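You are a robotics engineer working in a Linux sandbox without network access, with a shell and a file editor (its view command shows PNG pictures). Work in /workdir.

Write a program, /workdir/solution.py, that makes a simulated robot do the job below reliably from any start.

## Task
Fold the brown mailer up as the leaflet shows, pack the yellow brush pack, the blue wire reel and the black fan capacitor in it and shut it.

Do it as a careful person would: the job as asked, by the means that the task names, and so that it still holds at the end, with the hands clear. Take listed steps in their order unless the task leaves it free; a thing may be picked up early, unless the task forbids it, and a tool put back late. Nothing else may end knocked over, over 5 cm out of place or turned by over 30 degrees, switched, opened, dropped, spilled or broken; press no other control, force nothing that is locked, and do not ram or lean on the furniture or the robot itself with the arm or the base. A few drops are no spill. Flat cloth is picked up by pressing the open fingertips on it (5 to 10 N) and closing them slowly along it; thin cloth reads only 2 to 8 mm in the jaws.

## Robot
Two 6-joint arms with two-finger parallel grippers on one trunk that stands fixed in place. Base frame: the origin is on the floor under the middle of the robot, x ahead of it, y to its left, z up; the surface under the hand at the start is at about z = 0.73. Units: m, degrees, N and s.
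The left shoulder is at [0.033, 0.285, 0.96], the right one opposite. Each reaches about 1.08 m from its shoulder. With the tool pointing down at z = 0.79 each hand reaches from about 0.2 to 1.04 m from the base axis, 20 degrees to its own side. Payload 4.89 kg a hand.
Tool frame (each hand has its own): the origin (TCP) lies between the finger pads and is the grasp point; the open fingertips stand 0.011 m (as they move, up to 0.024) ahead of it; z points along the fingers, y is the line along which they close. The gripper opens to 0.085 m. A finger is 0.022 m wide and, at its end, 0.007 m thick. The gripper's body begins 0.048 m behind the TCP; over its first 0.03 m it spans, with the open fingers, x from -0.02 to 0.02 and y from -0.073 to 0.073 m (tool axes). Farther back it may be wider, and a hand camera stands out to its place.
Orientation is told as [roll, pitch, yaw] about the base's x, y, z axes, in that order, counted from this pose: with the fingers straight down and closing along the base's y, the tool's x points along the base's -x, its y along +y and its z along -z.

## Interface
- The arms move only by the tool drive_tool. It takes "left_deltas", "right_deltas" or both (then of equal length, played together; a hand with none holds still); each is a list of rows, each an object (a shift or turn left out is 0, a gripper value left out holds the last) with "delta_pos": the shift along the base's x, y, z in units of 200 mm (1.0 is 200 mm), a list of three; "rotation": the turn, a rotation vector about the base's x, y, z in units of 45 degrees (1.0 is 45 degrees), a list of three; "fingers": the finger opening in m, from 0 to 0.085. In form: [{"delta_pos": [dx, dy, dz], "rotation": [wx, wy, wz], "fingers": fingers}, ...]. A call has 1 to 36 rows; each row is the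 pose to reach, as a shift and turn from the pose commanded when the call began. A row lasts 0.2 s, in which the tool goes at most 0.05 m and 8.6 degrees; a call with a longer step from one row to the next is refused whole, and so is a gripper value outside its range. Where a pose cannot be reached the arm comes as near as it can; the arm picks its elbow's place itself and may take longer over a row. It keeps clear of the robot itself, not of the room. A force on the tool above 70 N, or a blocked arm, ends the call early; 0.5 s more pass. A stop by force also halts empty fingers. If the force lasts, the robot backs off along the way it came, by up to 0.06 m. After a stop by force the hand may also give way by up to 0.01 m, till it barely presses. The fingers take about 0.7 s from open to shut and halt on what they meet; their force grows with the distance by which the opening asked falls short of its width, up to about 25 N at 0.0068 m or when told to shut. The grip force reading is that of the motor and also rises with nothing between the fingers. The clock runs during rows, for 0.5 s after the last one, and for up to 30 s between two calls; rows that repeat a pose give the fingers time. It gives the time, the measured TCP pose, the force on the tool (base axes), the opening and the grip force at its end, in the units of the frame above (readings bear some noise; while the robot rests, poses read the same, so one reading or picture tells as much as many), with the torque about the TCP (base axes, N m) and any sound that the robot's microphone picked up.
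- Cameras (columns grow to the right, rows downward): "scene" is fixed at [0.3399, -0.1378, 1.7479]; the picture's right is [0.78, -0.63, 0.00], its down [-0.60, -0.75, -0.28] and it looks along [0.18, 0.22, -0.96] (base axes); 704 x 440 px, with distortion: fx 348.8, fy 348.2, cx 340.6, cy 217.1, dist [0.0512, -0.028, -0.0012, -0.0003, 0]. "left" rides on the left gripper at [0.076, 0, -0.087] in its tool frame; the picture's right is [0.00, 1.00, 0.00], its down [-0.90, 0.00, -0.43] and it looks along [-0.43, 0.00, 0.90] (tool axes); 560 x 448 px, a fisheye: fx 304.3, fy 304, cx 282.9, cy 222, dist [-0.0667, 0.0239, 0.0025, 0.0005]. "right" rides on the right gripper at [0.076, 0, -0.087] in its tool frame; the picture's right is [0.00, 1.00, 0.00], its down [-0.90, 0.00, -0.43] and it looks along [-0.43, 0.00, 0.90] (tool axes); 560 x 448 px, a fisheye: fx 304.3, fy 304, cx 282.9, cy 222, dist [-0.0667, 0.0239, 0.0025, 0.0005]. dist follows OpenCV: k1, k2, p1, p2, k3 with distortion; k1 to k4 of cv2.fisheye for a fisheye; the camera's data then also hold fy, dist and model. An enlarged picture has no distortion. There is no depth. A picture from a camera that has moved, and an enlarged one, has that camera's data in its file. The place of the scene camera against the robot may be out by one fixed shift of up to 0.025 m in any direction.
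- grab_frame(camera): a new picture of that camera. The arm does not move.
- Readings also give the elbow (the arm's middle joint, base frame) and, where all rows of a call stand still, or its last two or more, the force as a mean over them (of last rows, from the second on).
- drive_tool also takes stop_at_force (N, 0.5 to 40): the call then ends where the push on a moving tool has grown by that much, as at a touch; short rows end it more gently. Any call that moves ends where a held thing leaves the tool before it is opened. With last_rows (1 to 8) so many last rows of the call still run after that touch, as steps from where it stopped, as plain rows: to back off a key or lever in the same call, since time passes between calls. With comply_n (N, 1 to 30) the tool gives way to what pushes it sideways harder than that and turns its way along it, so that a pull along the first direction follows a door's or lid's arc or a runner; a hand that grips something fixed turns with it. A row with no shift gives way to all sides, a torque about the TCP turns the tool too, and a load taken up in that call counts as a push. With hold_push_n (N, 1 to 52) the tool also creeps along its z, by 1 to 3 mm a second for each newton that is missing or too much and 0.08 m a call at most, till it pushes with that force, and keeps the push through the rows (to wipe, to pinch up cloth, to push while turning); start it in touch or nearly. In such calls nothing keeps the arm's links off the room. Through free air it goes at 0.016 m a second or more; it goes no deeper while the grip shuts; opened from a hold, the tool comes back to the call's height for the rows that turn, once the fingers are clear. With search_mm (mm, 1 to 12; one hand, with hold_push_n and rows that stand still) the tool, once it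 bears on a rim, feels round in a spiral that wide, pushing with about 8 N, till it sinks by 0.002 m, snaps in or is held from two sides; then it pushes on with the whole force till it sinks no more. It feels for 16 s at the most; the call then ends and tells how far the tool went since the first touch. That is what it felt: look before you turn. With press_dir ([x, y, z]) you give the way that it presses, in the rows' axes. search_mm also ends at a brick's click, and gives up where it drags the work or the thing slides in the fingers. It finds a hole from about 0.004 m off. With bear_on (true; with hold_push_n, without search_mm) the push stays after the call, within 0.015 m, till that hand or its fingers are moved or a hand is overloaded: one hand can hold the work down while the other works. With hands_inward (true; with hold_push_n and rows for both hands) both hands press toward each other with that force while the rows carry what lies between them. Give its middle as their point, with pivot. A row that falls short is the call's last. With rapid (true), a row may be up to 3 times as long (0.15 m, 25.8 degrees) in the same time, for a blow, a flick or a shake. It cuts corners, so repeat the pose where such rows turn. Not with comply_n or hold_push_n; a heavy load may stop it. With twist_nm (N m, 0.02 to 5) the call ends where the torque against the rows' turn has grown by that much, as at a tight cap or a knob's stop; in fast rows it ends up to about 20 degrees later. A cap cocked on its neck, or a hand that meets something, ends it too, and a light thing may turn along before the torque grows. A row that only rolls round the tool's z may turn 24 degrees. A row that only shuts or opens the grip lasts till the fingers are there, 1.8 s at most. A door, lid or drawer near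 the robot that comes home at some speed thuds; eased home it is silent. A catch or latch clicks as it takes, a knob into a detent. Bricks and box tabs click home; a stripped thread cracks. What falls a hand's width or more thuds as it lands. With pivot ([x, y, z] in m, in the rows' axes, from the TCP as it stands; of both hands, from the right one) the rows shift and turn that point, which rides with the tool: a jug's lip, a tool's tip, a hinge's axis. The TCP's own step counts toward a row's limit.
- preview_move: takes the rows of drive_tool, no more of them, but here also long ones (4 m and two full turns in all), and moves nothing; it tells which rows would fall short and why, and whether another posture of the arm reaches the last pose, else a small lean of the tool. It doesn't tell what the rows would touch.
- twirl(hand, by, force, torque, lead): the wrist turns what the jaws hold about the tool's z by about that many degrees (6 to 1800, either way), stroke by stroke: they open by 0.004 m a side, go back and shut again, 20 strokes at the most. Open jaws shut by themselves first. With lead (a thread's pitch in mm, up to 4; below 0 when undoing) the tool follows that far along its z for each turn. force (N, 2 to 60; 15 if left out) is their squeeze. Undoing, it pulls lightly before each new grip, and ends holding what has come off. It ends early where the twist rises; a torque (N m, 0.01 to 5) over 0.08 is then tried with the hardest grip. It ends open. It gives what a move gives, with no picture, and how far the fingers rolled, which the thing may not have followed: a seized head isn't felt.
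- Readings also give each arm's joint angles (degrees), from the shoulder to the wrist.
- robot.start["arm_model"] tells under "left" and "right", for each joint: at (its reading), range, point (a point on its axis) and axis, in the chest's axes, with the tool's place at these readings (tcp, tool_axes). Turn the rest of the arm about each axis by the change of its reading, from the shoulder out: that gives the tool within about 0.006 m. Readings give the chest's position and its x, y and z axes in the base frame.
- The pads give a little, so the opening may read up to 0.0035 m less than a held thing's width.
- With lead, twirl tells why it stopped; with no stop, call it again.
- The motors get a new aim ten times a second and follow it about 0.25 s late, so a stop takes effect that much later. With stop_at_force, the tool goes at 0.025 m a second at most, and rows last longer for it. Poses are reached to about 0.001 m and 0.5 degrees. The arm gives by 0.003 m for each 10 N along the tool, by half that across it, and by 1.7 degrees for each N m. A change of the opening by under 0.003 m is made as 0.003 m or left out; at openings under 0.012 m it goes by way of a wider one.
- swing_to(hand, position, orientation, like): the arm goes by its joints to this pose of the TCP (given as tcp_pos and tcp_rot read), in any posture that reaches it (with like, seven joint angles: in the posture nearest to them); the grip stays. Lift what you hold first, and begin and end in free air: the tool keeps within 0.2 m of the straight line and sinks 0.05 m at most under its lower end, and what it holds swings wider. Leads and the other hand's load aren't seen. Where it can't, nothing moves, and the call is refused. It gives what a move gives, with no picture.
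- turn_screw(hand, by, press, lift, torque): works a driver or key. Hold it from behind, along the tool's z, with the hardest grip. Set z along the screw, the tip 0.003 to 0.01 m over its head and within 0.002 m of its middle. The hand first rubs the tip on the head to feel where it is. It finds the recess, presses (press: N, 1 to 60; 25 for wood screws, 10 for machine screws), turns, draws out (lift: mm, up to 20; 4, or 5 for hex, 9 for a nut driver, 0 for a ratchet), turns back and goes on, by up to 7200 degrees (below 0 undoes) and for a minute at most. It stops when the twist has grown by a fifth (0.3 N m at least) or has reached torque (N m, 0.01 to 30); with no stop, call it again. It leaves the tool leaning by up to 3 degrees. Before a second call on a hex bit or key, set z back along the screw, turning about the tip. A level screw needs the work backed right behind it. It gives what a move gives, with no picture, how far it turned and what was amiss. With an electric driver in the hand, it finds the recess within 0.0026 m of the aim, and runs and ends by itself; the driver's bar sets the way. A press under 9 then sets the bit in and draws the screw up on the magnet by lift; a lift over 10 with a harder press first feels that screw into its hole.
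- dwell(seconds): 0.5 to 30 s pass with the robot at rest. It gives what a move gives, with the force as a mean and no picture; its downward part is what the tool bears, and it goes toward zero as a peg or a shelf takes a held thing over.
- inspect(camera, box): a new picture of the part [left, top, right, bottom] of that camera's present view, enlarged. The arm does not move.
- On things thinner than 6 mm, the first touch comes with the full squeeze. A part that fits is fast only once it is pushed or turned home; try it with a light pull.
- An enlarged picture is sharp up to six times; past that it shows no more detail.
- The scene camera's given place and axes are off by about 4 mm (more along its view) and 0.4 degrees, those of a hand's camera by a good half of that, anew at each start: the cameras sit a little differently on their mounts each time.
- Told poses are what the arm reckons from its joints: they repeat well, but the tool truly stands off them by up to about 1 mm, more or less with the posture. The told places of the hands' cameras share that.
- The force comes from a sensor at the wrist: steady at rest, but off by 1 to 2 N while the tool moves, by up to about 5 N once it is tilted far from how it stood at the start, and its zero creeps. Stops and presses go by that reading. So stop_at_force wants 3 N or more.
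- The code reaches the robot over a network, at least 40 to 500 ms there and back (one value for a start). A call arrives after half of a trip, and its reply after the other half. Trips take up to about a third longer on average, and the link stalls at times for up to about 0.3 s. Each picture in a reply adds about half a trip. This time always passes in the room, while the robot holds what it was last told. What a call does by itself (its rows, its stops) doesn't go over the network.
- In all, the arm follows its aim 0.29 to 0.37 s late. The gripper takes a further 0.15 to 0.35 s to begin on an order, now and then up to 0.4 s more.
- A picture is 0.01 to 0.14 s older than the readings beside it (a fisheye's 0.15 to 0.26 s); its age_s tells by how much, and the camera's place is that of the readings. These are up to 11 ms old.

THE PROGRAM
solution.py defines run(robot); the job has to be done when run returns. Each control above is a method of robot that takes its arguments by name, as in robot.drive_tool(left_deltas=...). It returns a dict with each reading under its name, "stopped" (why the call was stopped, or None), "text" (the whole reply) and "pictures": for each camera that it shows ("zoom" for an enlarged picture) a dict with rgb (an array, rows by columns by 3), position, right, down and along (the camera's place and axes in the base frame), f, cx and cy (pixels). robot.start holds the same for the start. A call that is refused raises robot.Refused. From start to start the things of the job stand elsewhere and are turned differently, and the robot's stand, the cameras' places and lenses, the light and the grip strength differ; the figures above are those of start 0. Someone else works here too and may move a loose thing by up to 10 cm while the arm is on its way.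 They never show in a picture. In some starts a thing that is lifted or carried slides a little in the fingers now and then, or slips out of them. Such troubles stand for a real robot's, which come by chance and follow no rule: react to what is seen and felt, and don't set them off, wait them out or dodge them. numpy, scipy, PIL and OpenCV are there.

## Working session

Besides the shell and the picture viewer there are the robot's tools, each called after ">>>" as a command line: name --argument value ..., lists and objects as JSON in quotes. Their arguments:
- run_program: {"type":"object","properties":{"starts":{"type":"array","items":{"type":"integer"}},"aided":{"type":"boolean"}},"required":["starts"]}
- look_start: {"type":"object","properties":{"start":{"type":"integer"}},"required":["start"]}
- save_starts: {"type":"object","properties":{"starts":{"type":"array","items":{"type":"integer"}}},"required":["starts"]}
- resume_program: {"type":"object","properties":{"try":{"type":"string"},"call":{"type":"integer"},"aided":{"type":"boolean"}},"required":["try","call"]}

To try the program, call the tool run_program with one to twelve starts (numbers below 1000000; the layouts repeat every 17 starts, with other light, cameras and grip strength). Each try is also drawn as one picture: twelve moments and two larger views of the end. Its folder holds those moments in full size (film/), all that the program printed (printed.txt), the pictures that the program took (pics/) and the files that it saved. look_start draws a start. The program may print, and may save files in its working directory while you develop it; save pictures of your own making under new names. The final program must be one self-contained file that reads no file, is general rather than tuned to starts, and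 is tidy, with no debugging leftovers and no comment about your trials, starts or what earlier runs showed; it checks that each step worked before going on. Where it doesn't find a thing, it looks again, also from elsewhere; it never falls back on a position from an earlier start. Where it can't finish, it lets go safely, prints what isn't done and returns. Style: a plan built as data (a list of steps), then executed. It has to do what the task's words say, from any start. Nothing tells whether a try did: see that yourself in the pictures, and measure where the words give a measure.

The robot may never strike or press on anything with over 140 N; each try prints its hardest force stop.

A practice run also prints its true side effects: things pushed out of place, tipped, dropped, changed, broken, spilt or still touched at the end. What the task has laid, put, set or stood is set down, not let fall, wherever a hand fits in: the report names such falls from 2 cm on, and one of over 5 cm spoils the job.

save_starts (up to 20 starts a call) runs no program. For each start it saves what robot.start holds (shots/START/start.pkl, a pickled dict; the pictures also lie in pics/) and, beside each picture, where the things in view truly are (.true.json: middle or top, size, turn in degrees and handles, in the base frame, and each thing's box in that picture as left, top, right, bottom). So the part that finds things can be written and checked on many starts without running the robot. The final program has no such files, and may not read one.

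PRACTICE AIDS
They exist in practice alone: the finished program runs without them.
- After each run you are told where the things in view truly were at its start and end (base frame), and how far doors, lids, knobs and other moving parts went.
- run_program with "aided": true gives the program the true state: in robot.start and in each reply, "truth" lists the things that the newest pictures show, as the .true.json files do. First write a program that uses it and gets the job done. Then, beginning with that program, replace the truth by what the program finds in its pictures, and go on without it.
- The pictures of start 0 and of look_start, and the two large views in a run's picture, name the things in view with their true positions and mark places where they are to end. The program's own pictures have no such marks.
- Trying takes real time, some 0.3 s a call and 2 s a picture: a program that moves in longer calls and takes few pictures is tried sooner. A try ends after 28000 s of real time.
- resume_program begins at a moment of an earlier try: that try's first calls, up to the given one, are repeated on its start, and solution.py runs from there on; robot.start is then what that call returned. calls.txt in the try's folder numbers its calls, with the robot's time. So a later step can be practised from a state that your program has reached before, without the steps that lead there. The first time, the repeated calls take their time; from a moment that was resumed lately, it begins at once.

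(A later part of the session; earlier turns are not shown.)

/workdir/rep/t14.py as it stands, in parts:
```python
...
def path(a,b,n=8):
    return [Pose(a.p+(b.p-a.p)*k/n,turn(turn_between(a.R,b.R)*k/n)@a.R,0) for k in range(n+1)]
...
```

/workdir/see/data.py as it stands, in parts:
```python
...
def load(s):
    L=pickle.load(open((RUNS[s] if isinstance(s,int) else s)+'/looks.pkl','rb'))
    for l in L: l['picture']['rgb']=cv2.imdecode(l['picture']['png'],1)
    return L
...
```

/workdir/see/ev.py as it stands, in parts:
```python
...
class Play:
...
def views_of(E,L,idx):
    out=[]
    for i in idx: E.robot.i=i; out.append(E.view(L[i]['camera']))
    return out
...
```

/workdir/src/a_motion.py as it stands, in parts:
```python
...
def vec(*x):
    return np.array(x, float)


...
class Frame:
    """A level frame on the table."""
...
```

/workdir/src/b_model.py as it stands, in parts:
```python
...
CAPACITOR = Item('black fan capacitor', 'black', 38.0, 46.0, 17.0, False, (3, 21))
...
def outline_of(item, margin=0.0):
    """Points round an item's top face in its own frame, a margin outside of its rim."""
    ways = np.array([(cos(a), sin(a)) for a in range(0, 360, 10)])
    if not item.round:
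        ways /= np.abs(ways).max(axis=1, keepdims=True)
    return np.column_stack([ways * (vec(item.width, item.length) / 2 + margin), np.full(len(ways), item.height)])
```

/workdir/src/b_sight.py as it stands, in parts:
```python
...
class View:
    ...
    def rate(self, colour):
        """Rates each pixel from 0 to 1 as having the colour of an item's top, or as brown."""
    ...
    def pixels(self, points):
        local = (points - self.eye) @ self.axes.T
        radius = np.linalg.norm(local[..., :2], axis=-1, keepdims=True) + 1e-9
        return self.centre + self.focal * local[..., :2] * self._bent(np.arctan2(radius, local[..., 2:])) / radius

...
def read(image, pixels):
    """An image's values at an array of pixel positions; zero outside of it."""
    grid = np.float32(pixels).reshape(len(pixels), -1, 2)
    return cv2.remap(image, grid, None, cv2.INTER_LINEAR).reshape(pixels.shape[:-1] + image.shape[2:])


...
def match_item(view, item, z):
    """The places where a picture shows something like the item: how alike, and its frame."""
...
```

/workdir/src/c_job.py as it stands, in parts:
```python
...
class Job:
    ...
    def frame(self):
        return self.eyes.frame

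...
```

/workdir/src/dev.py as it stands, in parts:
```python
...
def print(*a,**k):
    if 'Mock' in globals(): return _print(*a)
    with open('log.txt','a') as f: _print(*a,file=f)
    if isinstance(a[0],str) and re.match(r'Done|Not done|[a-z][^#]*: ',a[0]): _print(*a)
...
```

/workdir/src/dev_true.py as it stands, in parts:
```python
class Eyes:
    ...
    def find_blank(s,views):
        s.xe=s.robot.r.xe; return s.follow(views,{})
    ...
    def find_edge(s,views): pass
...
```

>>> run_program --starts '[204,205,206,207,208,209]' --aided false

```text
start 204: the program ran to its end; ended at 710 s after 312 calls; force stops 0; side effects: none; picture: runs/042_start204/film.png
truly, at the start (base frame, m): brown mailer middle [0.569, 0.061, 0.731], turned -54.0 degrees; yellow brush pack middle [0.527, -0.327, 0.738], turned 49.0 degrees; brown mailer inside top [0.572, 0.064, 0.733], turned -54.0 degrees; blue wire reel middle [0.682, -0.299, 0.738], turned -168.0 degrees; black fan capacitor middle [0.584, 0.329, 0.738], turned 138.0 degrees; brown mailer right front ear middle [0.564, -0.101, 0.731], turned to -0.0 degrees (shut 90.0, open 0.0); brown mailer back wall middle [0.65, 0.12, 0.731], turned to -0.0 degrees (shut 90.0, open 0.0); brown mailer left back ear middle [0.573, 0.224, 0.731], turned to 0.0 degrees (shut 90.0, open 0.0); brown mailer lid middle [0.73, 0.178, 0.731], turned to 0.0 degrees (shut 90.0, open 0.0); brown mailer left lid wing middle [0.66, 0.275, 0.731], turned to 0.0 degrees (shut 90.0, open 0.0); brown mailer right inner wall middle [0.697, -0.116, 0.731], turned to 0.0 degrees (shut 90.0, open 0.0); brown mailer right wall top middle [0.674, -0.084, 0.731], turned to 0.0 degrees (shut 90.0, open 0.0);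 brown mailer right outer wall middle [0.651, -0.052, 0.731], turned to 0.0 degrees (shut 90.0, open 0.0); brown mailer left outer wall middle [0.486, 0.175, 0.731], turned to 0.0 degrees (shut 90.0, open 0.0); brown mailer tuck flap middle [0.807, 0.234, 0.731], turned to -0.0 degrees (shut 90.0, open 0.0); brown mailer left wall top middle [0.463, 0.207, 0.731], turned to 0.0 degrees (shut 90.0, open 0.0)
truly, at the end (base frame, m): brown mailer right wall top middle [0.518, -0.099, 0.804], turned to 91.3 degrees (shut 90.0, open 0.0); brown mailer left wall top middle [0.519, 0.102, 0.804], turned to 93.5 degrees (shut 90.0, open 0.0); brown mailer lid middle [0.519, 0.001, 0.803], turned to 90.3 degrees (shut 90.0, open 0.0); brown mailer right lid wing middle [0.519, -0.089, 0.776], turned to 94.0 degrees (shut 90.0, open 0.0); brown mailer left lid wing middle [0.52, 0.091, 0.776], turned to 95.7 degrees (shut 90.0, open 0.0); brown mailer right outer wall middle [0.518, -0.102, 0.768], turned to 89.6 degrees (shut 90.0, open 0.0); brown mailer left outer wall middle [0.519, 0.105, 0.768], turned to 89.6 degrees (shut 90.0, open 0.0); brown mailer right inner wall middle [0.518, -0.095, 0.768], turned to 88.1 degrees (shut 90.0, open 0.0); brown mailer left inner wall middle [0.519, 0.098, 0.768], turned to 85.9 degrees (shut 90.0, open 0.0); brown mailer tuck flap middle [0.457, 0.002, 0.769], turned to 89.4 degrees (shut 90.0, open 0.0); brown mailer front wall middle [0.454, 0.002, 0.768], turned to 89.3 degrees (shut 90.0, open 0.0); brown mailer back wall middle [0.582, 0.001, 0.768], turned to 91.0 degrees (shut 90.0, open 0.0)
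truly, parts that move: brown mailer right front ear turns from 90 (shut) to 0 (open) degrees: -0 at the start, -27.3 to 154.7 on the way, 89.6 at the end; brown mailer back wall turns from 90 (shut) to 0 (open) degrees: -0 at the start, -1.1 to 91 on the way, 91 at the end; brown mailer left back ear turns from 90 (shut) to 0 (open) degrees: 0 at the start, -3.7 to 154.5 on the way, 89.6 at the end; brown mailer lid turns from 90 (shut) to 0 (open) degrees: 0 at the start, -6.9 to 90.3 on the way, 90.3 at the end; brown mailer left lid wing turns from 90 (shut) to 0 (open) degrees: 0 at the start, 0 to 163.2 on the way, 95.7 at the end; brown mailer right inner wall turns from 90 (shut) to 0 (open) degrees: 0 at the start, 0 to 109 on the way, 88.1 at the end; brown mailer right wall top turns from 90 (shut) to 0 (open) degrees: 0 at the start, 0 to 99.2 on the way, 91.3 at the end; brown mailer right outer wall turns from 90 (shut) to 0 (open) degrees: 0 at the start, -0.7 to 90.4 on the way, 89.6 at the end
Done.

start 205: the program ran to its end; ended at 879 s after 357 calls; force stops 0; side effects: none; picture: runs/042_start205/film.png
truly, at the start (base frame, m): brown mailer middle [0.683, 0.056, 0.731], turned -81.0 degrees; yellow brush pack middle [0.644, -0.346, 0.738], turned 118.0 degrees; brown mailer inside top [0.687, 0.057, 0.733], turned -81.0 degrees; blue wire reel middle [0.819, -0.274, 0.738], turned 70.0 degrees; black fan capacitor middle [0.748, 0.376, 0.738], turned 116.0 degrees; brown mailer left inner wall middle [0.65, 0.273, 0.731], turned to 0.0 degrees (shut 90.0, open 0.0); brown mailer left wall top middle [0.656, 0.234, 0.731], turned to 0.0 degrees (shut 90.0, open 0.0); brown mailer left outer wall middle [0.662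, 0.195, 0.731], turned to 0.0 degrees (shut 90.0, open 0.0); brown mailer left front ear middle [0.565, 0.169, 0.731], turned to -0.0 degrees (shut 90.0, open 0.0); brown mailer left back ear middle [0.761, 0.199, 0.731], turned to 0.0 degrees (shut 90.0, open 0.0); brown mailer front wall middle [0.584, 0.041, 0.731], turned to 0.0 degrees (shut 90.0, open 0.0); brown mailer right inner wall middle [0.717, -0.16, 0.731], turned to 0.0 degrees (shut 90.0, open 0.0); brown mailer right front ear middle [0.605, -0.086, 0.731], turned to -0.0 degrees (shut 90.0, open 0.0); brown mailer right wall top middle [0.711, -0.121, 0.731], turned to 0.0 degrees (shut 90.0, open 0.0); brown mailer left lid wing middle [0.862, 0.205, 0.731], turned to 0.0 degrees (shut 90.0, open 0.0); brown mailer back wall middle [0.783, 0.072, 0.731], turned to -0.0 degrees (shut 90.0, open 0.0)
truly, at the end (base frame, m): brown mailer right wall top middle [0.623, -0.099, 0.804], turned to 94.2 degrees (shut 90.0, open 0.0); brown mailer left wall top middle [0.623, 0.101, 0.804], turned to 91.7 degrees (shut 90.0, open 0.0); brown mailer lid middle [0.624, 0.001, 0.803], turned to 90.6 degrees (shut 90.0, open 0.0); brown mailer right lid wing middle [0.624, -0.089, 0.775], turned to 94.6 degrees (shut 90.0, open 0.0); brown mailer left lid wing middle [0.624, 0.091, 0.775], turned to 94.6 degrees (shut 90.0, open 0.0); brown mailer right outer wall middle [0.623, -0.103, 0.768], turned to 89.7 degrees (shut 90.0, open 0.0); brown mailer left outer wall middle [0.623, 0.105, 0.768], turned to 89.6 degrees (shut 90.0, open 0.0); brown mailer right inner wall middle [0.623, -0.095, 0.768], turned to 85.2 degrees (shut 90.0, open 0.0); brown mailer left inner wall middle [0.623, 0.097, 0.768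], turned to 87.7 degrees (shut 90.0, open 0.0); brown mailer front wall middle [0.559, 0.001, 0.768], turned to 89.3 degrees (shut 90.0, open 0.0); brown mailer tuck flap middle [0.562, 0.001, 0.768], turned to 89.1 degrees (shut 90.0, open 0.0); brown mailer back wall middle [0.687, 0.001, 0.768], turned to 91.0 degrees (shut 90.0, open 0.0)
truly, parts that move: brown mailer left inner wall turns from 90 (shut) to 0 (open) degrees: 0 at the start, 0 to 109.2 on the way, 87.7 at the end; brown mailer left wall top turns from 90 (shut) to 0 (open) degrees: 0 at the start, -0.7 to 99.4 on the way, 91.7 at the end; brown mailer left outer wall turns from 90 (shut) to 0 (open) degrees: 0 at the start, 0 to 90.4 on the way, 89.6 at the end; brown mailer left front ear turns from 90 (shut) to 0 (open) degrees: -0 at the start, -26.5 to 155.6 on the way, 89.6 at the end; brown mailer left back ear turns from 90 (shut) to 0 (open) degrees: 0 at the start, -3.8 to 152.5 on the way, 89.6 at the end; brown mailer front wall turns from 90 (shut) to 0 (open) degrees: 0 at the start, -4.8 to 146.1 on the way, 89.3 at the end; brown mailer right inner wall turns from 90 (shut) to 0 (open) degrees: 0 at the start, 0 to 109.2 on the way, 85.2 at the end; brown mailer right front ear turns from 90 (shut) to 0 (open) degrees: -0 at the start, -26.5 to 155.9 on the way, 89.6 at the end
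pack the black fan capacitor: the black fan capacitor is not to be seen
Done.

start 206: the program ran to its end; ended at 750 s after 299 calls; force stops 0; side effects: none; picture: runs/042_start206/film.png
truly, at the start (base frame, m): brown mailer middle [0.474, 0.119, 0.731], turned -70.0 degrees; yellow brush pack middle [0.496, -0.244, 0.738], turned -27.0 degrees; brown mailer inside top [0.478, 0.12, 0.733], turned -70.0 degrees; blue wire reel middle [0.579, -0.189, 0.738], turned -89.0 degrees; black fan capacitor middle [0.567, 0.447, 0.738], turned -126.0 degrees; brown mailer left lid wing middle [0.621, 0.3, 0.731], turned to 0.0 degrees (shut 90.0, open 0.0); brown mailer left back ear middle [0.523, 0.274, 0.731], turned to 0.0 degrees (shut 90.0, open 0.0); brown mailer left inner wall middle [0.399, 0.325, 0.731], turned to 0.0 degrees (shut 90.0, open 0.0); brown mailer left wall top middle [0.412, 0.288, 0.731], turned to 0.0 degrees (shut 90.0, open 0.0); brown mailer right inner wall middle [0.55, -0.087, 0.731], turned to 0.0 degrees (shut 90.0, open 0.0); brown mailer lid middle [0.661, 0.188, 0.731], turned to -0.0 degrees (shut 90.0, open 0.0); brown mailer left outer wall middle [0.426, 0.25, 0.731], turned to 0.0 degrees (shut 90.0, open 0.0); brown mailer right wall top middle [0.536, -0.05, 0.731], turned to 0.0 degrees (shut 90.0, open 0.0); brown mailer tuck flap middle [0.751, 0.22, 0.731], turned to -0.0 degrees (shut 90.0, open 0.0); brown mailer back wall middle [0.569, 0.154, 0.731], turned to -0.0 degrees (shut 90.0, open 0.0); brown mailer right outer wall middle [0.522, -0.013, 0.731], turned to 0.0 degrees (shut 90.0, open 0.0)
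truly, at the end (base frame, m): brown mailer middle [0.501, 0.071, 0.731], turned -90.0 degrees; brown mailer right wall top middle [0.501, -0.029, 0.804], turned to 91.4 degrees (shut 90.0, open 0.0); brown mailer left wall top middle [0.501, 0.171, 0.804], turned to 92.6 degrees (shut 90.0, open 0.0); brown mailer lid middle [0.501, 0.071, 0.803], turned to 90.2 degrees (shut 90.0, open 0.0); brown mailer right lid wing middle [0.501, -0.019, 0.776], turned to 94.4 degrees (shut 90.0, open 0.0); brown mailer left lid wing middle [0.502, 0.16, 0.776], turned to 95.6 degrees (shut 90.0, open 0.0); brown mailer right outer wall middle [0.501, -0.032, 0.768], turned to 89.6 degrees (shut 90.0, open 0.0); brown mailer left outer wall middle [0.501, 0.175, 0.768], turned to 89.6 degrees (shut 90.0, open 0.0); brown mailer right inner wall middle [0.501, -0.025, 0.768], turned to 88.0 degrees (shut 90.0, open 0.0); brown mailer left inner wall middle [0.501, 0.167, 0.768], turned to 86.8 degrees (shut 90.0, open 0.0); brown mailer tuck flap middle [0.44, 0.071, 0.769], turned to 89.5 degrees (shut 90.0, open 0.0); brown mailer front wall middle [0.437, 0.071, 0.768], turned to 89.3 degrees (shut 90.0, open 0.0)
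truly, parts that move: brown mailer left lid wing turns from 90 (shut) to 0 (open) degrees: 0 at the start, 0 to 162.6 on the way, 95.6 at the end; brown mailer left back ear turns from 90 (shut) to 0 (open) degrees: 0 at the start, -3.8 to 155.2 on the way, 89.6 at the end; brown mailer left inner wall turns from 90 (shut) to 0 (open) degrees: 0 at the start, -0.1 to 108.6 on the way, 86.8 at the end; brown mailer left wall top turns from 90 (shut) to 0 (open) degrees: 0 at the start, -0.4 to 99.6 on the way, 92.6 at the end; brown mailer right inner wall turns from 90 (shut) to 0 (open) degrees: 0 at the start, 0 to 108.6 on the way, 88 at the end; brown mailer lid turns from 90 (shut) to 0 (open) degrees: -0 at the start, -7.8 to 90.2 on the way, 90.2 at the end; brown mailer left outer wall turns from 90 (shut) to 0 (open) degrees: 0 at the start, -0.1 to 90.3 on the way, 89.6 at the end; brown mailer right wall top turns from 90 (shut) to 0 (open) degrees: 0 at the start, 0 to 99.2 on the way, 91.4 at the end
Done.

start 207: the program ran to its end; ended at 702 s after 310 calls; force stops 0; side effects: none; picture: runs/042_start207/film.png
truly, at the start (base frame, m): brown mailer middle [0.552, 0.106, 0.731], turned -116.0 degrees; yellow brush pack middle [0.548, -0.265, 0.738], turned -127.0 degrees; brown mailer inside top [0.556, 0.104, 0.733], turned -116.0 degrees; blue wire reel middle [0.692, -0.303, 0.738], turned 126.0 degrees; black fan capacitor middle [0.615, 0.382, 0.738], turned -179.0 degrees; brown mailer right lid wing middle [0.681, -0.089, 0.731], turned to 0.0 degrees (shut 90.0, open 0.0); brown mailer right back ear middle [0.586, -0.053, 0.731], turned to 0.0 degrees (shut 90.0, open 0.0); brown mailer left inner wall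 middle [0.647, 0.303, 0.731], turned to 0.0 degrees (shut 90.0, open 0.0); brown mailer left wall top middle [0.63, 0.268, 0.731], turned to 0.0 degrees (shut 90.0, open 0.0); brown mailer left outer wall middle [0.613, 0.232, 0.731], turned to 0.0 degrees (shut 90.0, open 0.0); brown mailer right inner wall middle [0.457, -0.092, 0.731], turned to 0.0 degrees (shut 90.0, open 0.0); brown mailer right wall top middle [0.474, -0.056, 0.731], turned to 0.0 degrees (shut 90.0, open 0.0); brown mailer left front ear middle [0.519, 0.265, 0.731], turned to -0.0 degrees (shut 90.0, open 0.0); brown mailer right outer wall middle [0.492, -0.02, 0.731], turned to 0.0 degrees (shut 90.0, open 0.0); brown mailer lid middle [0.732, 0.019, 0.731], turned to 0.0 degrees (shut 90.0, open 0.0); brown mailer left back ear middle [0.698, 0.179, 0.731], turned to 0.0 degrees (shut 90.0, open 0.0)
truly, at the end (base frame, m): brown mailer middle [0.518, 0.044, 0.731], turned -90.0 degrees; brown mailer right wall top middle [0.517, -0.056, 0.804], turned to 93.0 degrees (shut 90.0, open 0.0); brown mailer left wall top middle [0.518, 0.145, 0.804], turned to 91.7 degrees (shut 90.0, open 0.0); brown mailer lid middle [0.518, 0.044, 0.803], turned to 90.6 degrees (shut 90.0, open 0.0); brown mailer right lid wing middle [0.518, -0.045, 0.775], turned to 95.3 degrees (shut 90.0, open 0.0); brown mailer left lid wing middle [0.519, 0.133, 0.775], turned to 97.4 degrees (shut 90.0, open 0.0); brown mailer right outer wall middle [0.517, -0.059, 0.768], turned to 89.6 degrees (shut 90.0, open 0.0); brown mailer left outer wall middle [0.518, 0.148, 0.768], turned to 89.6 degrees (shut 90.0, open 0.0); brown mailer right inner wall middle [0.517, -0.052, 0.768], turned to 86.5 degrees (shut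 90.0, open 0.0); brown mailer left inner wall middle [0.518, 0.141, 0.768], turned to 87.7 degrees (shut 90.0, open 0.0); brown mailer front wall middle [0.453, 0.045, 0.768], turned to 89.3 degrees (shut 90.0, open 0.0); brown mailer back wall middle [0.581, 0.044, 0.768], turned to 91.0 degrees (shut 90.0, open 0.0)
truly, parts that move: brown mailer right lid wing turns from 90 (shut) to 0 (open) degrees: 0 at the start, 0 to 162.5 on the way, 95.3 at the end; brown mailer right back ear turns from 90 (shut) to 0 (open) degrees: 0 at the start, -1.1 to 154.7 on the way, 89.6 at the end; brown mailer left inner wall turns from 90 (shut) to 0 (open) degrees: 0 at the start, 0 to 109.1 on the way, 87.7 at the end; brown mailer left wall top turns from 90 (shut) to 0 (open) degrees: 0 at the start, -0.5 to 99.8 on the way, 91.7 at the end; brown mailer left outer wall turns from 90 (shut) to 0 (open) degrees: 0 at the start, -0.1 to 90.4 on the way, 89.6 at the end; brown mailer right inner wall turns from 90 (shut) to 0 (open) degrees: 0 at the start, -0.1 to 108.6 on the way, 86.5 at the end; brown mailer right wall top turns from 90 (shut) to 0 (open) degrees: 0 at the start, 0 to 99.2 on the way, 93 at the end; brown mailer left front ear turns from 90 (shut) to 0 (open) degrees: -0 at the start, -27.9 to 153.9 on the way, 89.6 at the end
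Done.

start 208: the program ran to its end; ended at 777 s after 299 calls; force stops 0; side effects: none; picture: runs/042_start208/film.png
truly, at the start (base frame, m): brown mailer middle [0.53, 0.081, 0.731], turned -90.0 degrees; yellow brush pack middle [0.509, -0.268, 0.738], turned -179.0 degrees; brown mailer inside top [0.534, 0.081, 0.733], turned -90.0 degrees; blue wire reel middle [0.604, -0.215, 0.738], turned -136.0 degrees; black fan capacitor middle [0.59, 0.395, 0.738], turned 106.0 degrees; brown mailer left inner wall middle [0.529, 0.3, 0.731], turned to 0.0 degrees (shut 90.0, open 0.0); brown mailer left wall top middle [0.529, 0.261, 0.731], turned to 0.0 degrees (shut 90.0, open 0.0); brown mailer left back ear middle [0.628, 0.211, 0.731], turned to 0.0 degrees (shut 90.0, open 0.0); brown mailer right inner wall middle [0.531, -0.138, 0.731], turned to 0.0 degrees (shut 90.0, open 0.0); brown mailer left outer wall middle [0.529, 0.221, 0.731], turned to 0.0 degrees (shut 90.0, open 0.0); brown mailer right wall top middle [0.531, -0.099, 0.731], turned to 0.0 degrees (shut 90.0, open 0.0); brown mailer right back ear middle [0.63, -0.047, 0.731], turned to 0.0 degrees (shut 90.0, open 0.0); brown mailer left lid wing middle [0.729, 0.202, 0.731], turned to 0.0 degrees (shut 90.0, open 0.0); brown mailer right outer wall middle [0.531, -0.059, 0.731], turned to 0.0 degrees (shut 90.0, open 0.0); brown mailer right lid wing middle [0.73, -0.037, 0.731], turned to 0.0 degrees (shut 90.0, open 0.0); brown mailer left front ear middle [0.43, 0.21, 0.731], turned to -0.0 degrees (shut 90.0, open 0.0)
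truly, at the end (base frame, m): brown mailer middle [0.499, 0.047, 0.731], turned -90.0 degrees; brown mailer left wall top middle [0.499, 0.147, 0.804], turned to 91.6 degrees (shut 90.0, open 0.0); brown mailer right wall top middle [0.5, -0.054, 0.804], turned to 90.9 degrees (shut 90.0, open 0.0); brown mailer lid middle [0.5, 0.047, 0.803], turned to 90.5 degrees (shut 90.0, open 0.0); brown mailer left lid wing middle [0.5, 0.136, 0.776], turned to 96.4 degrees (shut 90.0, open 0.0); brown mailer right lid wing middle [0.5, -0.043, 0.775], turned to 95.0 degrees (shut 90.0, open 0.0); brown mailer left outer wall middle [0.499, 0.15, 0.768], turned to 89.6 degrees (shut 90.0, open 0.0); brown mailer right outer wall middle [0.5, -0.057, 0.768], turned to 89.6 degrees (shut 90.0, open 0.0); brown mailer left inner wall middle [0.499, 0.143, 0.768], turned to 87.9 degrees (shut 90.0, open 0.0); brown mailer right inner wall middle [0.5, -0.05, 0.768], turned to 88.5 degrees (shut 90.0, open 0.0); brown mailer front wall middle [0.435, 0.046, 0.768], turned to 89.3 degrees (shut 90.0, open 0.0); brown mailer tuck flap middle [0.438, 0.046, 0.768], turned to 89.2 degrees (shut 90.0, open 0.0)
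truly, parts that move: brown mailer left inner wall turns from 90 (shut) to 0 (open) degrees: 0 at the start, 0 to 108.6 on the way, 87.9 at the end; brown mailer left wall top turns from 90 (shut) to 0 (open) degrees: 0 at the start, -0.5 to 99.6 on the way, 91.6 at the end; brown mailer left back ear turns from 90 (shut) to 0 (open) degrees: 0 at the start, -3.8 to 156.2 on the way, 89.6 at the end; brown mailer right inner wall turns from 90 (shut) to 0 (open) degrees: 0 at the start, 0 to 106.4 on the way, 88.5 at the end; brown mailer left outer wall turns from 90 (shut) to 0 (open) degrees: 0 at the start, -0.2 to 90.4 on the way, 89.6 at the end; brown mailer right wall top turns from 90 (shut) to 0 (open) degrees: 0 at the start, 0 to 99.4 on the way, 90.9 at the end; brown mailer right back ear turns from 90 (shut) to 0 (open) degrees: 0 at the start, -1 to 154.2 on the way, 89.6 at the end; brown mailer left lid wing turns from 90 (shut) to 0 (open) degrees: 0 at the start, 0 to 163.8 on the way, 96.4 at the end
Done.

start 209: the program ran to its end; ended at 704 s after 323 calls; force stops 0; side effects: none; picture: runs/042_start209/film.png
truly, at the start (base frame, m): brown mailer middle [0.611, -0.004, 0.731], turned -76.0 degrees; yellow brush pack middle [0.665, -0.383, 0.738], turned -13.0 degrees; brown mailer inside top [0.615, -0.003, 0.733], turned -76.0 degrees; blue wire reel middle [0.771, -0.325, 0.738], turned 22.0 degrees; black fan capacitor middle [0.721, 0.313, 0.738], turned 35.0 degrees; brown mailer left outer wall middle [0.577, 0.132, 0.731], turned to 0.0 degrees (shut 90.0, open 0.0); brown mailer left wall top middle [0.568, 0.171, 0.731], turned to 0.0 degrees (shut 90.0, open 0.0); brown mailer left front ear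 middle [0.484, 0.097, 0.731], turned to -0.0 degrees (shut 90.0, open 0.0); brown mailer left inner wall middle [0.558, 0.209, 0.731], turned to 0.0 degrees (shut 90.0, open 0.0); brown mailer left back ear middle [0.676, 0.145, 0.731], turned to 0.0 degrees (shut 90.0, open 0.0); brown mailer front wall middle [0.514, -0.028, 0.731], turned to 0.0 degrees (shut 90.0, open 0.0); brown mailer back wall middle [0.709, 0.021, 0.731], turned to -0.0 degrees (shut 90.0, open 0.0); brown mailer right front ear middle [0.546, -0.153, 0.731], turned to -0.0 degrees (shut 90.0, open 0.0); brown mailer right inner wall middle [0.664, -0.216, 0.731], turned to 0.0 degrees (shut 90.0, open 0.0); brown mailer right wall top middle [0.655, -0.178, 0.731], turned to 0.0 degrees (shut 90.0, open 0.0); brown mailer left lid wing middle [0.776, 0.161, 0.731], turned to 0.0 degrees (shut 90.0, open 0.0)
truly, at the end (base frame, m): brown mailer middle [0.61, 0.002, 0.731], turned -90.0 degrees; brown mailer right wall top middle [0.61, -0.099, 0.804], turned to 92.6 degrees (shut 90.0, open 0.0); brown mailer left wall top middle [0.611, 0.102, 0.804], turned to 92.1 degrees (shut 90.0, open 0.0); brown mailer lid middle [0.61, 0.002, 0.803], turned to 90.3 degrees (shut 90.0, open 0.0); brown mailer right lid wing middle [0.61, -0.088, 0.776], turned to 94.8 degrees (shut 90.0, open 0.0); brown mailer left lid wing middle [0.611, 0.091, 0.776], turned to 96.2 degrees (shut 90.0, open 0.0); brown mailer right outer wall middle [0.609, -0.102, 0.768], turned to 89.6 degrees (shut 90.0, open 0.0); brown mailer right inner wall middle [0.61, -0.095, 0.768], turned to 86.9 degrees (shut 90.0, open 0.0); brown mailer left outer wall middle [0.611, 0.105, 0.768], turned to 89.6 degrees (shut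 90.0, open 0.0); brown mailer left inner wall middle [0.611, 0.098, 0.768], turned to 87.3 degrees (shut 90.0, open 0.0); brown mailer tuck flap middle [0.549, 0.002, 0.769], turned to 89.4 degrees (shut 90.0, open 0.0); brown mailer front wall middle [0.546, 0.002, 0.768], turned to 89.3 degrees (shut 90.0, open 0.0); brown mailer back wall middle [0.674, 0.001, 0.768], turned to 91.0 degrees (shut 90.0, open 0.0)
truly, parts that move: brown mailer left outer wall turns from 90 (shut) to 0 (open) degrees: 0 at the start, -0.1 to 90.4 on the way, 89.6 at the end; brown mailer left wall top turns from 90 (shut) to 0 (open) degrees: 0 at the start, -0.4 to 99.6 on the way, 92.1 at the end; brown mailer left front ear turns from 90 (shut) to 0 (open) degrees: -0 at the start, -27.9 to 153.2 on the way, 89.6 at the end; brown mailer left inner wall turns from 90 (shut) to 0 (open) degrees: 0 at the start, -0.1 to 109 on the way, 87.3 at the end; brown mailer left back ear turns from 90 (shut) to 0 (open) degrees: 0 at the start, -3.7 to 156.5 on the way, 89.6 at the end; brown mailer front wall turns from 90 (shut) to 0 (open) degrees: 0 at the start, -4.8 to 147 on the way, 89.3 at the end; brown mailer back wall turns from 90 (shut) to 0 (open) degrees: -0 at the start, -1 to 91 on the way, 91 at the end; brown mailer right front ear turns from 90 (shut) to 0 (open) degrees: -0 at the start, -27.9 to 154.2 on the way, 89.6 at the end
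Done.
```

View /workdir/runs/042_start205/film.png

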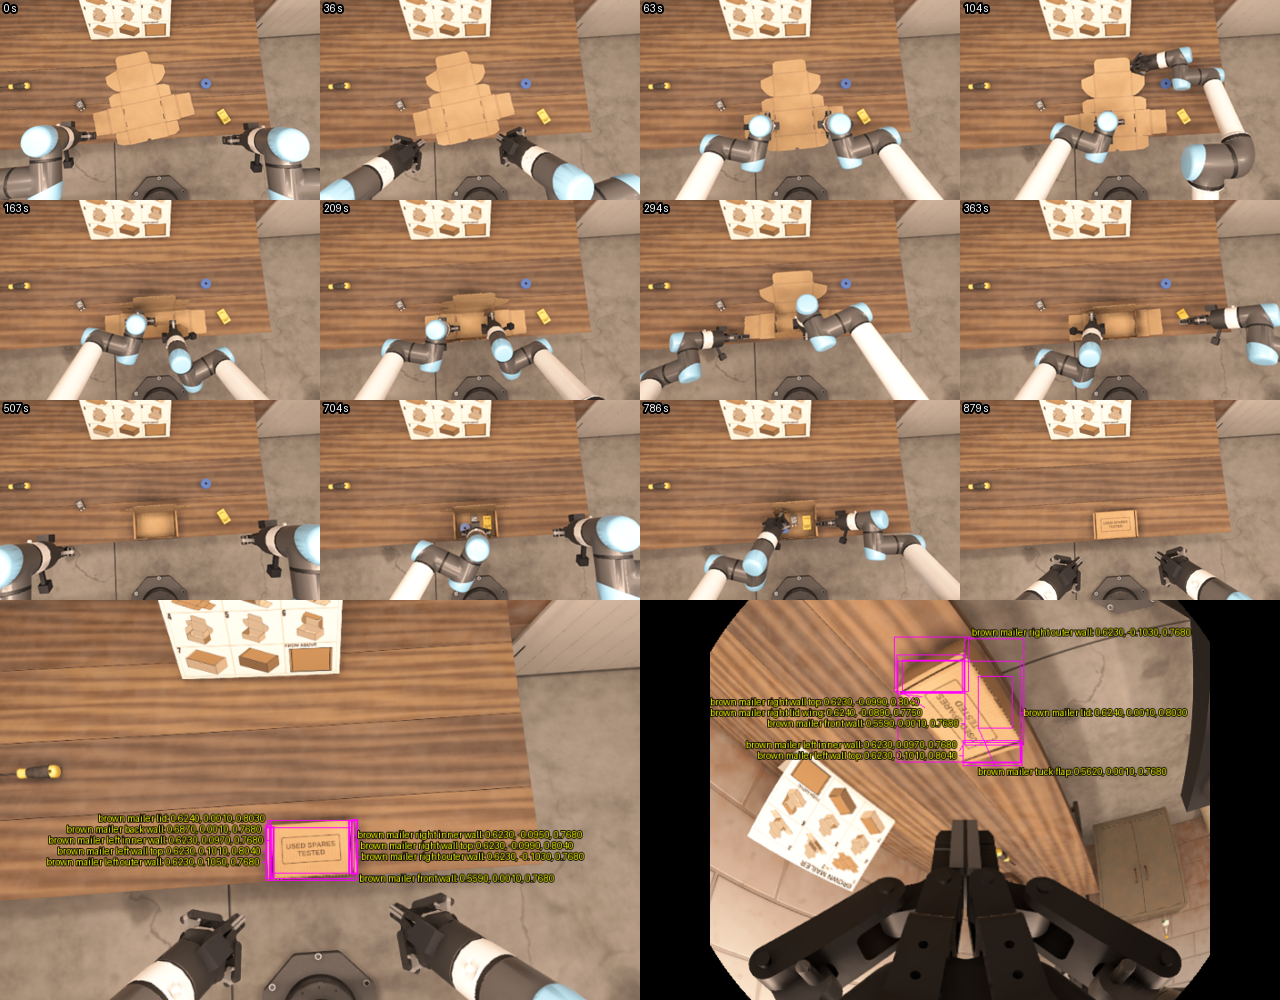

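```bash
cd /workdir/runs/042_start205 && ls; ls pics | grep png | tail -50 | tr '\n' ' '; tail -125 calls.txt | cut -c1-120 | head -100
```

```text
calls.txt
film
film.png
pics
printed.txt
solution.py
260_right.png 274_left.png 275_right.png 277_left.png 278_right.png 281_left.png 282_right.png 284_left.png 285_right.png 287_left.png 288_right.png 290_left.png 301_left.png 302_right.png 304_left.png 305_right.png 307_left.png 308_right.png 310_left.png 311_right.png 313_left.png 314_right.png 317_left.png 318_right.png 320_left.png 321_right.png 323_left.png 324_right.png 326_left.png 327_right.png 329_left.png 330_right.png 332_left.png 333_right.png 335_left.png 336_right.png 341_left.png 342_right.png 344_left.png 345_right.png 347_left.png 348_right.png 363_left.png 364_right.png 376_left.png 377_right.png 391_left.png 392_right.png 408_left.png 409_right.png 233 596.6 s grab_frame
234 597.2 s grab_frame
235 601.9 s drive_tool
236 602.4 s grab_frame
237 603.0 s grab_frame
238 606.3 s drive_tool
239 606.7 s grab_frame
240 607.3 s grab_frame
241 611.0 s drive_tool
242 611.4 s grab_frame
243 612.0 s grab_frame
244 615.6 s drive_tool
245 616.0 s grab_frame
246 618.7 s drive_tool
247 621.2 s drive_tool
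248 624.0 s drive_tool
249 630.6 s drive_tool
250 633.7 s drive_tool
251 635.6 s drive_tool
252 637.3 s drive_tool
253 639.4 s drive_tool
254 642.7 s drive_tool
255 643.0 s grab_frame
256 643.6 s grab_frame
257 648.0 s drive_tool
258 648.4 s grab_frame
259 648.9 s grab_frame
260 653.7 s drive_tool
261 654.0 s grab_frame
262 654.7 s grab_frame
263 658.0 s drive_tool
264 658.4 s grab_frame
265 659.0 s grab_frame
266 662.9 s drive_tool
267 663.2 s grab_frame
268 663.8 s grab_frame
269 668.6 s drive_tool
270 669.0 s grab_frame
271 669.7 s grab_frame
272 673.0 s drive_tool
273 673.4 s grab_frame
274 674.0 s grab_frame
275 678.5 s drive_tool
276 678.8 s grab_frame
277 679.4 s grab_frame
278 684.1 s drive_tool
279 684.5 s grab_frame
280 685.0 s grab_frame
281 688.4 s drive_tool
282 688.8 s grab_frame
283 689.4 s grab_frame
284 693.0 s drive_tool
285 693.4 s grab_frame
286 694.0 s grab_frame
287 698.8 s drive_tool
288 699.1 s grab_frame
289 699.7 s grab_frame
290 704.3 s drive_tool
291 706.3 s drive_tool
292 709.6 s drive_tool
293 710.0 s grab_frame
294 710.6 s grab_frame
295 715.0 s drive_tool
296 715.3 s grab_frame
297 716.0 s grab_frame
298 720.9 s drive_tool
299 721.2 s grab_frame
300 721.8 s grab_frame
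301 726.0 s drive_tool
302 730.9 s drive_tool
303 732.6 s drive_tool
304 734.1 s drive_tool
305 735.6 s drive_tool
306 737.0 s drive_tool
307 738.5 s drive_tool
308 740.1 s drive_tool
309 745.6 s drive_tool
310 751.5 s dwell
311 755.5 s drive_tool
312 757.4 s drive_tool
313 760.8 s drive_tool
314 761.2 s grab_frame
315 761.7 s grab_frame
316 765.7 s drive_tool
317 770.5 s drive_tool
318 772.2 s drive_tool
319 773.8 s drive_tool
320 775.2 s drive_tool
321 780.7 s drive_tool
322 786.5 s dwell
323 789.6 s drive_tool
324 791.4 s drive_tool
325 794.9 s drive_tool
326 795.3 s grab_frame
327 795.9 s grab_frame
328 798.6 s drive_tool
329 802.5 s drive_tool
330 804.1 s drive_tool
331 805.6 s drive_tool
332 807.1 s drive_tool
```

```bash
cd /workdir/runs/042_start205/pics && python3 - <<'EOF'
import cv2,numpy as np
ims=[cv2.imread(f)[0:300,80:480] for f in ('290_left.png','301_left.png','302_right.png','304_left.png','305_right.png','307_left.png','308_right.png','344_left.png')]
ims=[cv2.resize(i,None,fx=1.2,fy=1.2,interpolation=cv2.INTER_CUBIC) for i in ims]
cv2.imwrite('/tmp/c.png',np.vstack([np.hstack(ims[:4]),np.hstack(ims[4:])]))
EOF
cat 301_left.json | head -c 700
```

```text
{"position": [0.4438, 0.2275, 1.1631], "right": [0.8483, 0.5207, 0.0966], "down": [0.229, -0.5251, 0.8196], "along": [0.4775, -0.6731, -0.5647], "f": 304.3, "cx": 282.9, "cy": 222.0, "fy": 304.0, "dist": [-0.0667, 0.0239, 0.0025, 0.0005], "model": "fisheye", "age_s": 0.186}
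```

View /tmp/c.png

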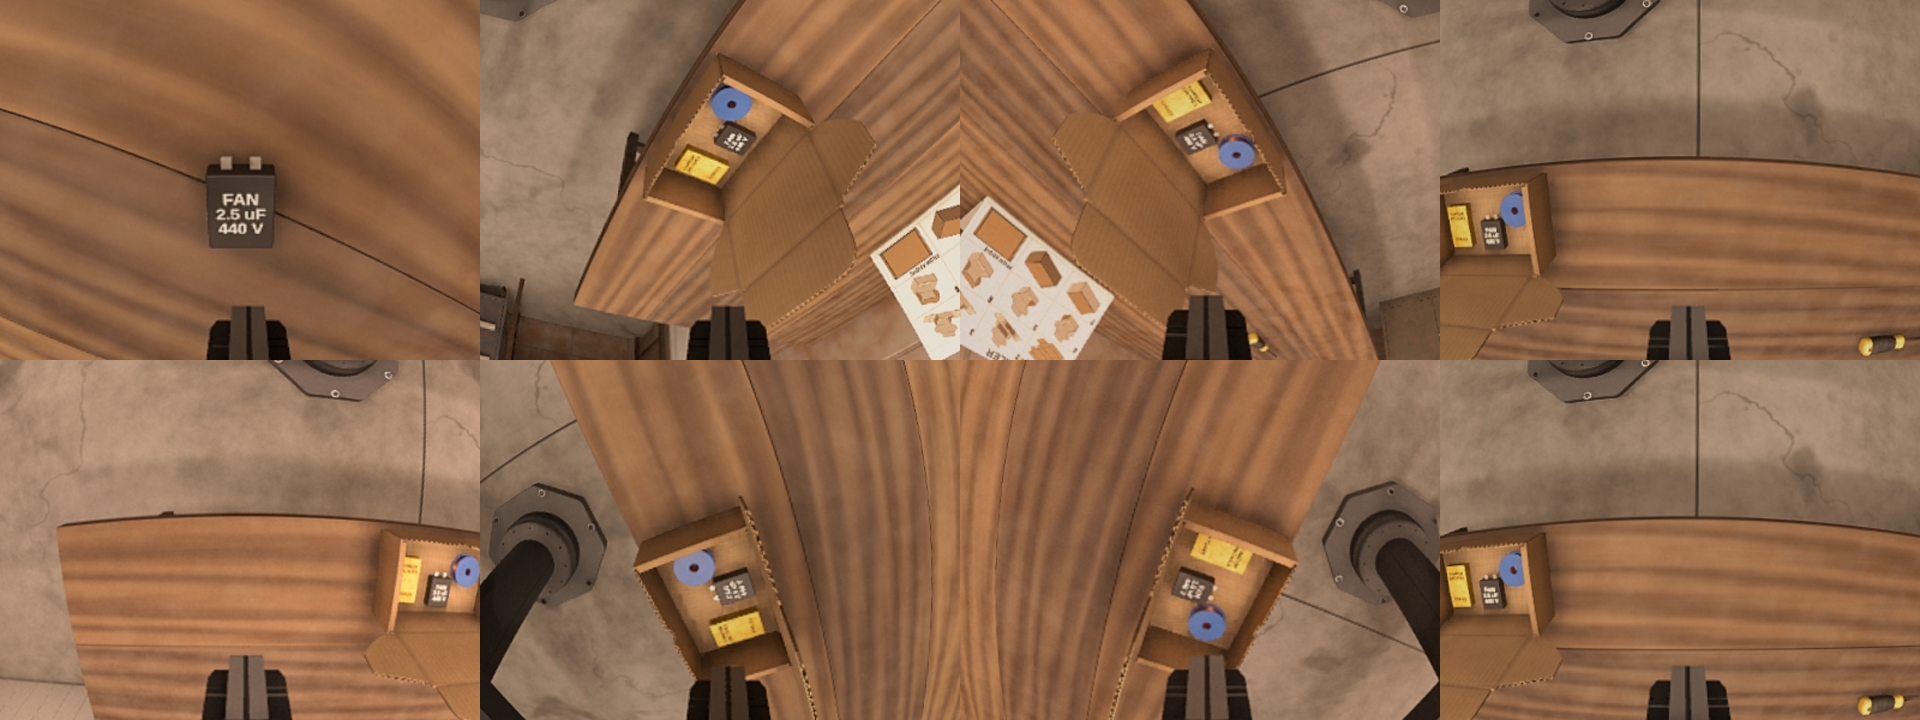

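```bash
cd /workdir/see && cat data.py && cat > un.py <<'EOF'
from ev import *
import json,os
def load_pics(run):
    L=[]
    for f in sorted(glob.glob(f'/workdir/runs/{run}/pics/*.png')):
        n,cam=os.path.basename(f)[:-4].split('_')
        if int(n)==0 or cam=='scene': continue
        p=json.load(open(f[:-4]+'.json')); p['rgb']=cv2.imread(f)[...,::-1].copy(); L.append({'camera':cam,'picture':p,'tcp':{},'n':int(n),'truth':None})
    return L
def begin_un(run):
    L=load_pics(run); E=Eyes(Play(L)); E.find_blank(views_of(E,L,[0,1])); V=views_of(E,L,range(4,10)); E.frame=Frame(*E.frame.origin[:2],729.3,E.frame.yaw); E.find_blank(V); E.find_edge(V); return L,E
if __name__=='__main__':
    L,E=begin_un('042_start205'); print(E.card)
    for i,l in enumerate(L):
        if l['n']<10 or 280<l['n']<350:
            v=views_of(E,L,[i])[0]
            print(l['n'],l['camera'],' '.join(f'{a:.2f}@{f.origin[0]:.0f},{f.origin[1]:.0f}' for a,f in match_item(v,CAPACITOR,729.3) if a>0.25))
    ims=[]
    for n in (301,302,307,308):
        i=[i for i,l in enumerate(L) if l['n']==n][0]; v=views_of(E,L,[i])[0]; c=v.pixels(vec(644,0,745)).astype(int); s=np.s_[c[1]-35:c[1]+35,c[0]-35:c[0]+35]
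        row=[L[i]['picture']['rgb'][s],np.uint8(255*np.dstack([v.rate('black')[s]]*3)),np.uint8(np.dstack([np.clip(200+250*v.tint[...,1][s],0,255)]*3))]
        ims.append(cv2.resize(np.hstack(row),None,fx=4,fy=4,interpolation=cv2.INTER_NEAREST))
        p=v.pixels(vec(644,0,746)+outline_of(CAPACITOR,-4)*[0.8,0.8,0]); print(n,np.quantile(read(v.tint,p),[.1,.5,.9],axis=0).round(2).tolist())
    cv2.imwrite('/tmp/c.png',np.vstack([np.hstack(ims[:2]),np.hstack(ims[2:])])[...,::-1])
EOF
python3 un.py
```

```text
import pickle,cv2,numpy as np,glob,os
RUNS={int(p.split('start')[1]):p for p in sorted(glob.glob('/workdir/runs/03[01]_start*'))}
def load(s):
    L=pickle.load(open((RUNS[s] if isinstance(s,int) else s)+'/looks.pkl','rb'))
    for l in L: l['picture']['rgb']=cv2.imdecode(l['picture']['png'],1)
    return L
def sheet(name,ims,cols,scale=1):
    ims=[cv2.resize(i,None,fx=scale,fy=scale,interpolation=cv2.INTER_AREA) if scale!=1 else i for i in ims]
    while len(ims)%cols: ims.append(np.zeros_like(ims[0]))
    cv2.imwrite(name,np.vstack([np.hstack(ims[i:i+cols]) for i in range(0,len(ims),cols)])[...,::-1])
{'left': array([-0. ,  0.6,  5.1], dtype=float32), 'right': array([-0. ,  0.6,  5.2], dtype=float32)}
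2 left 0.56@746,375
3 right 
6 left 
7 right 0.48@748,370
281 left 0.48@601,49
282 right 
284 left 
285 right 0.44@743,360
287 left 0.44@610,41 0.67@748,379 0.34@859,678
288 right 0.40@603,44 0.49@747,370
290 left 0.77@748,377 0.49@1080,78
301 left 0.52@646,5
302 right 0.45@646,2 0.26@512,586
304 left 0.52@646,6 0.25@853,678
305 right 0.46@642,2
307 left 0.28@637,14
308 right 0.48@644,3
310 left 0.51@647,5
311 right 0.45@644,5
313 left 0.55@647,3 0.35@858,676
314 right 0.40@603,45 0.58@645,7
317 left 
318 right 
320 left 0.52@648,2 0.25@1223,-162
321 right 0.50@646,3 0.37@598,52
323 left 0.58@645,5
324 right 0.43@640,9
326 left 0.40@598,52 0.33@922,-579
327 right 
329 left 0.60@645,5
330 right 0.42@640,6
332 left 0.52@646,5 0.26@854,678
333 right 0.47@641,3
335 left 0.47@601,48 0.70@646,3
336 right 0.49@645,5
341 left 0.52@646,5
342 right 0.45@641,2
344 left 0.54@645,5 0.26@858,681
345 right 0.45@640,3
347 left 0.48@601,49 0.71@646,4
348 right 0.51@644,5
301 [[-0.05, -0.45, -0.66], [-0.04, -0.29, -0.53], [-0.01, -0.04, -0.02]]
302 [[-0.07, -0.42, -1.36], [-0.04, -0.26, -0.64], [-0.01, 0.22, -0.07]]
307 [[-0.04, -0.44, -0.52], [-0.04, -0.31, -0.39], [-0.0, -0.13, 0.07]]
308 [[-0.07, -0.43, -1.32], [-0.04, -0.28, -0.58], [-0.01, 0.03, -0.06]]
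```

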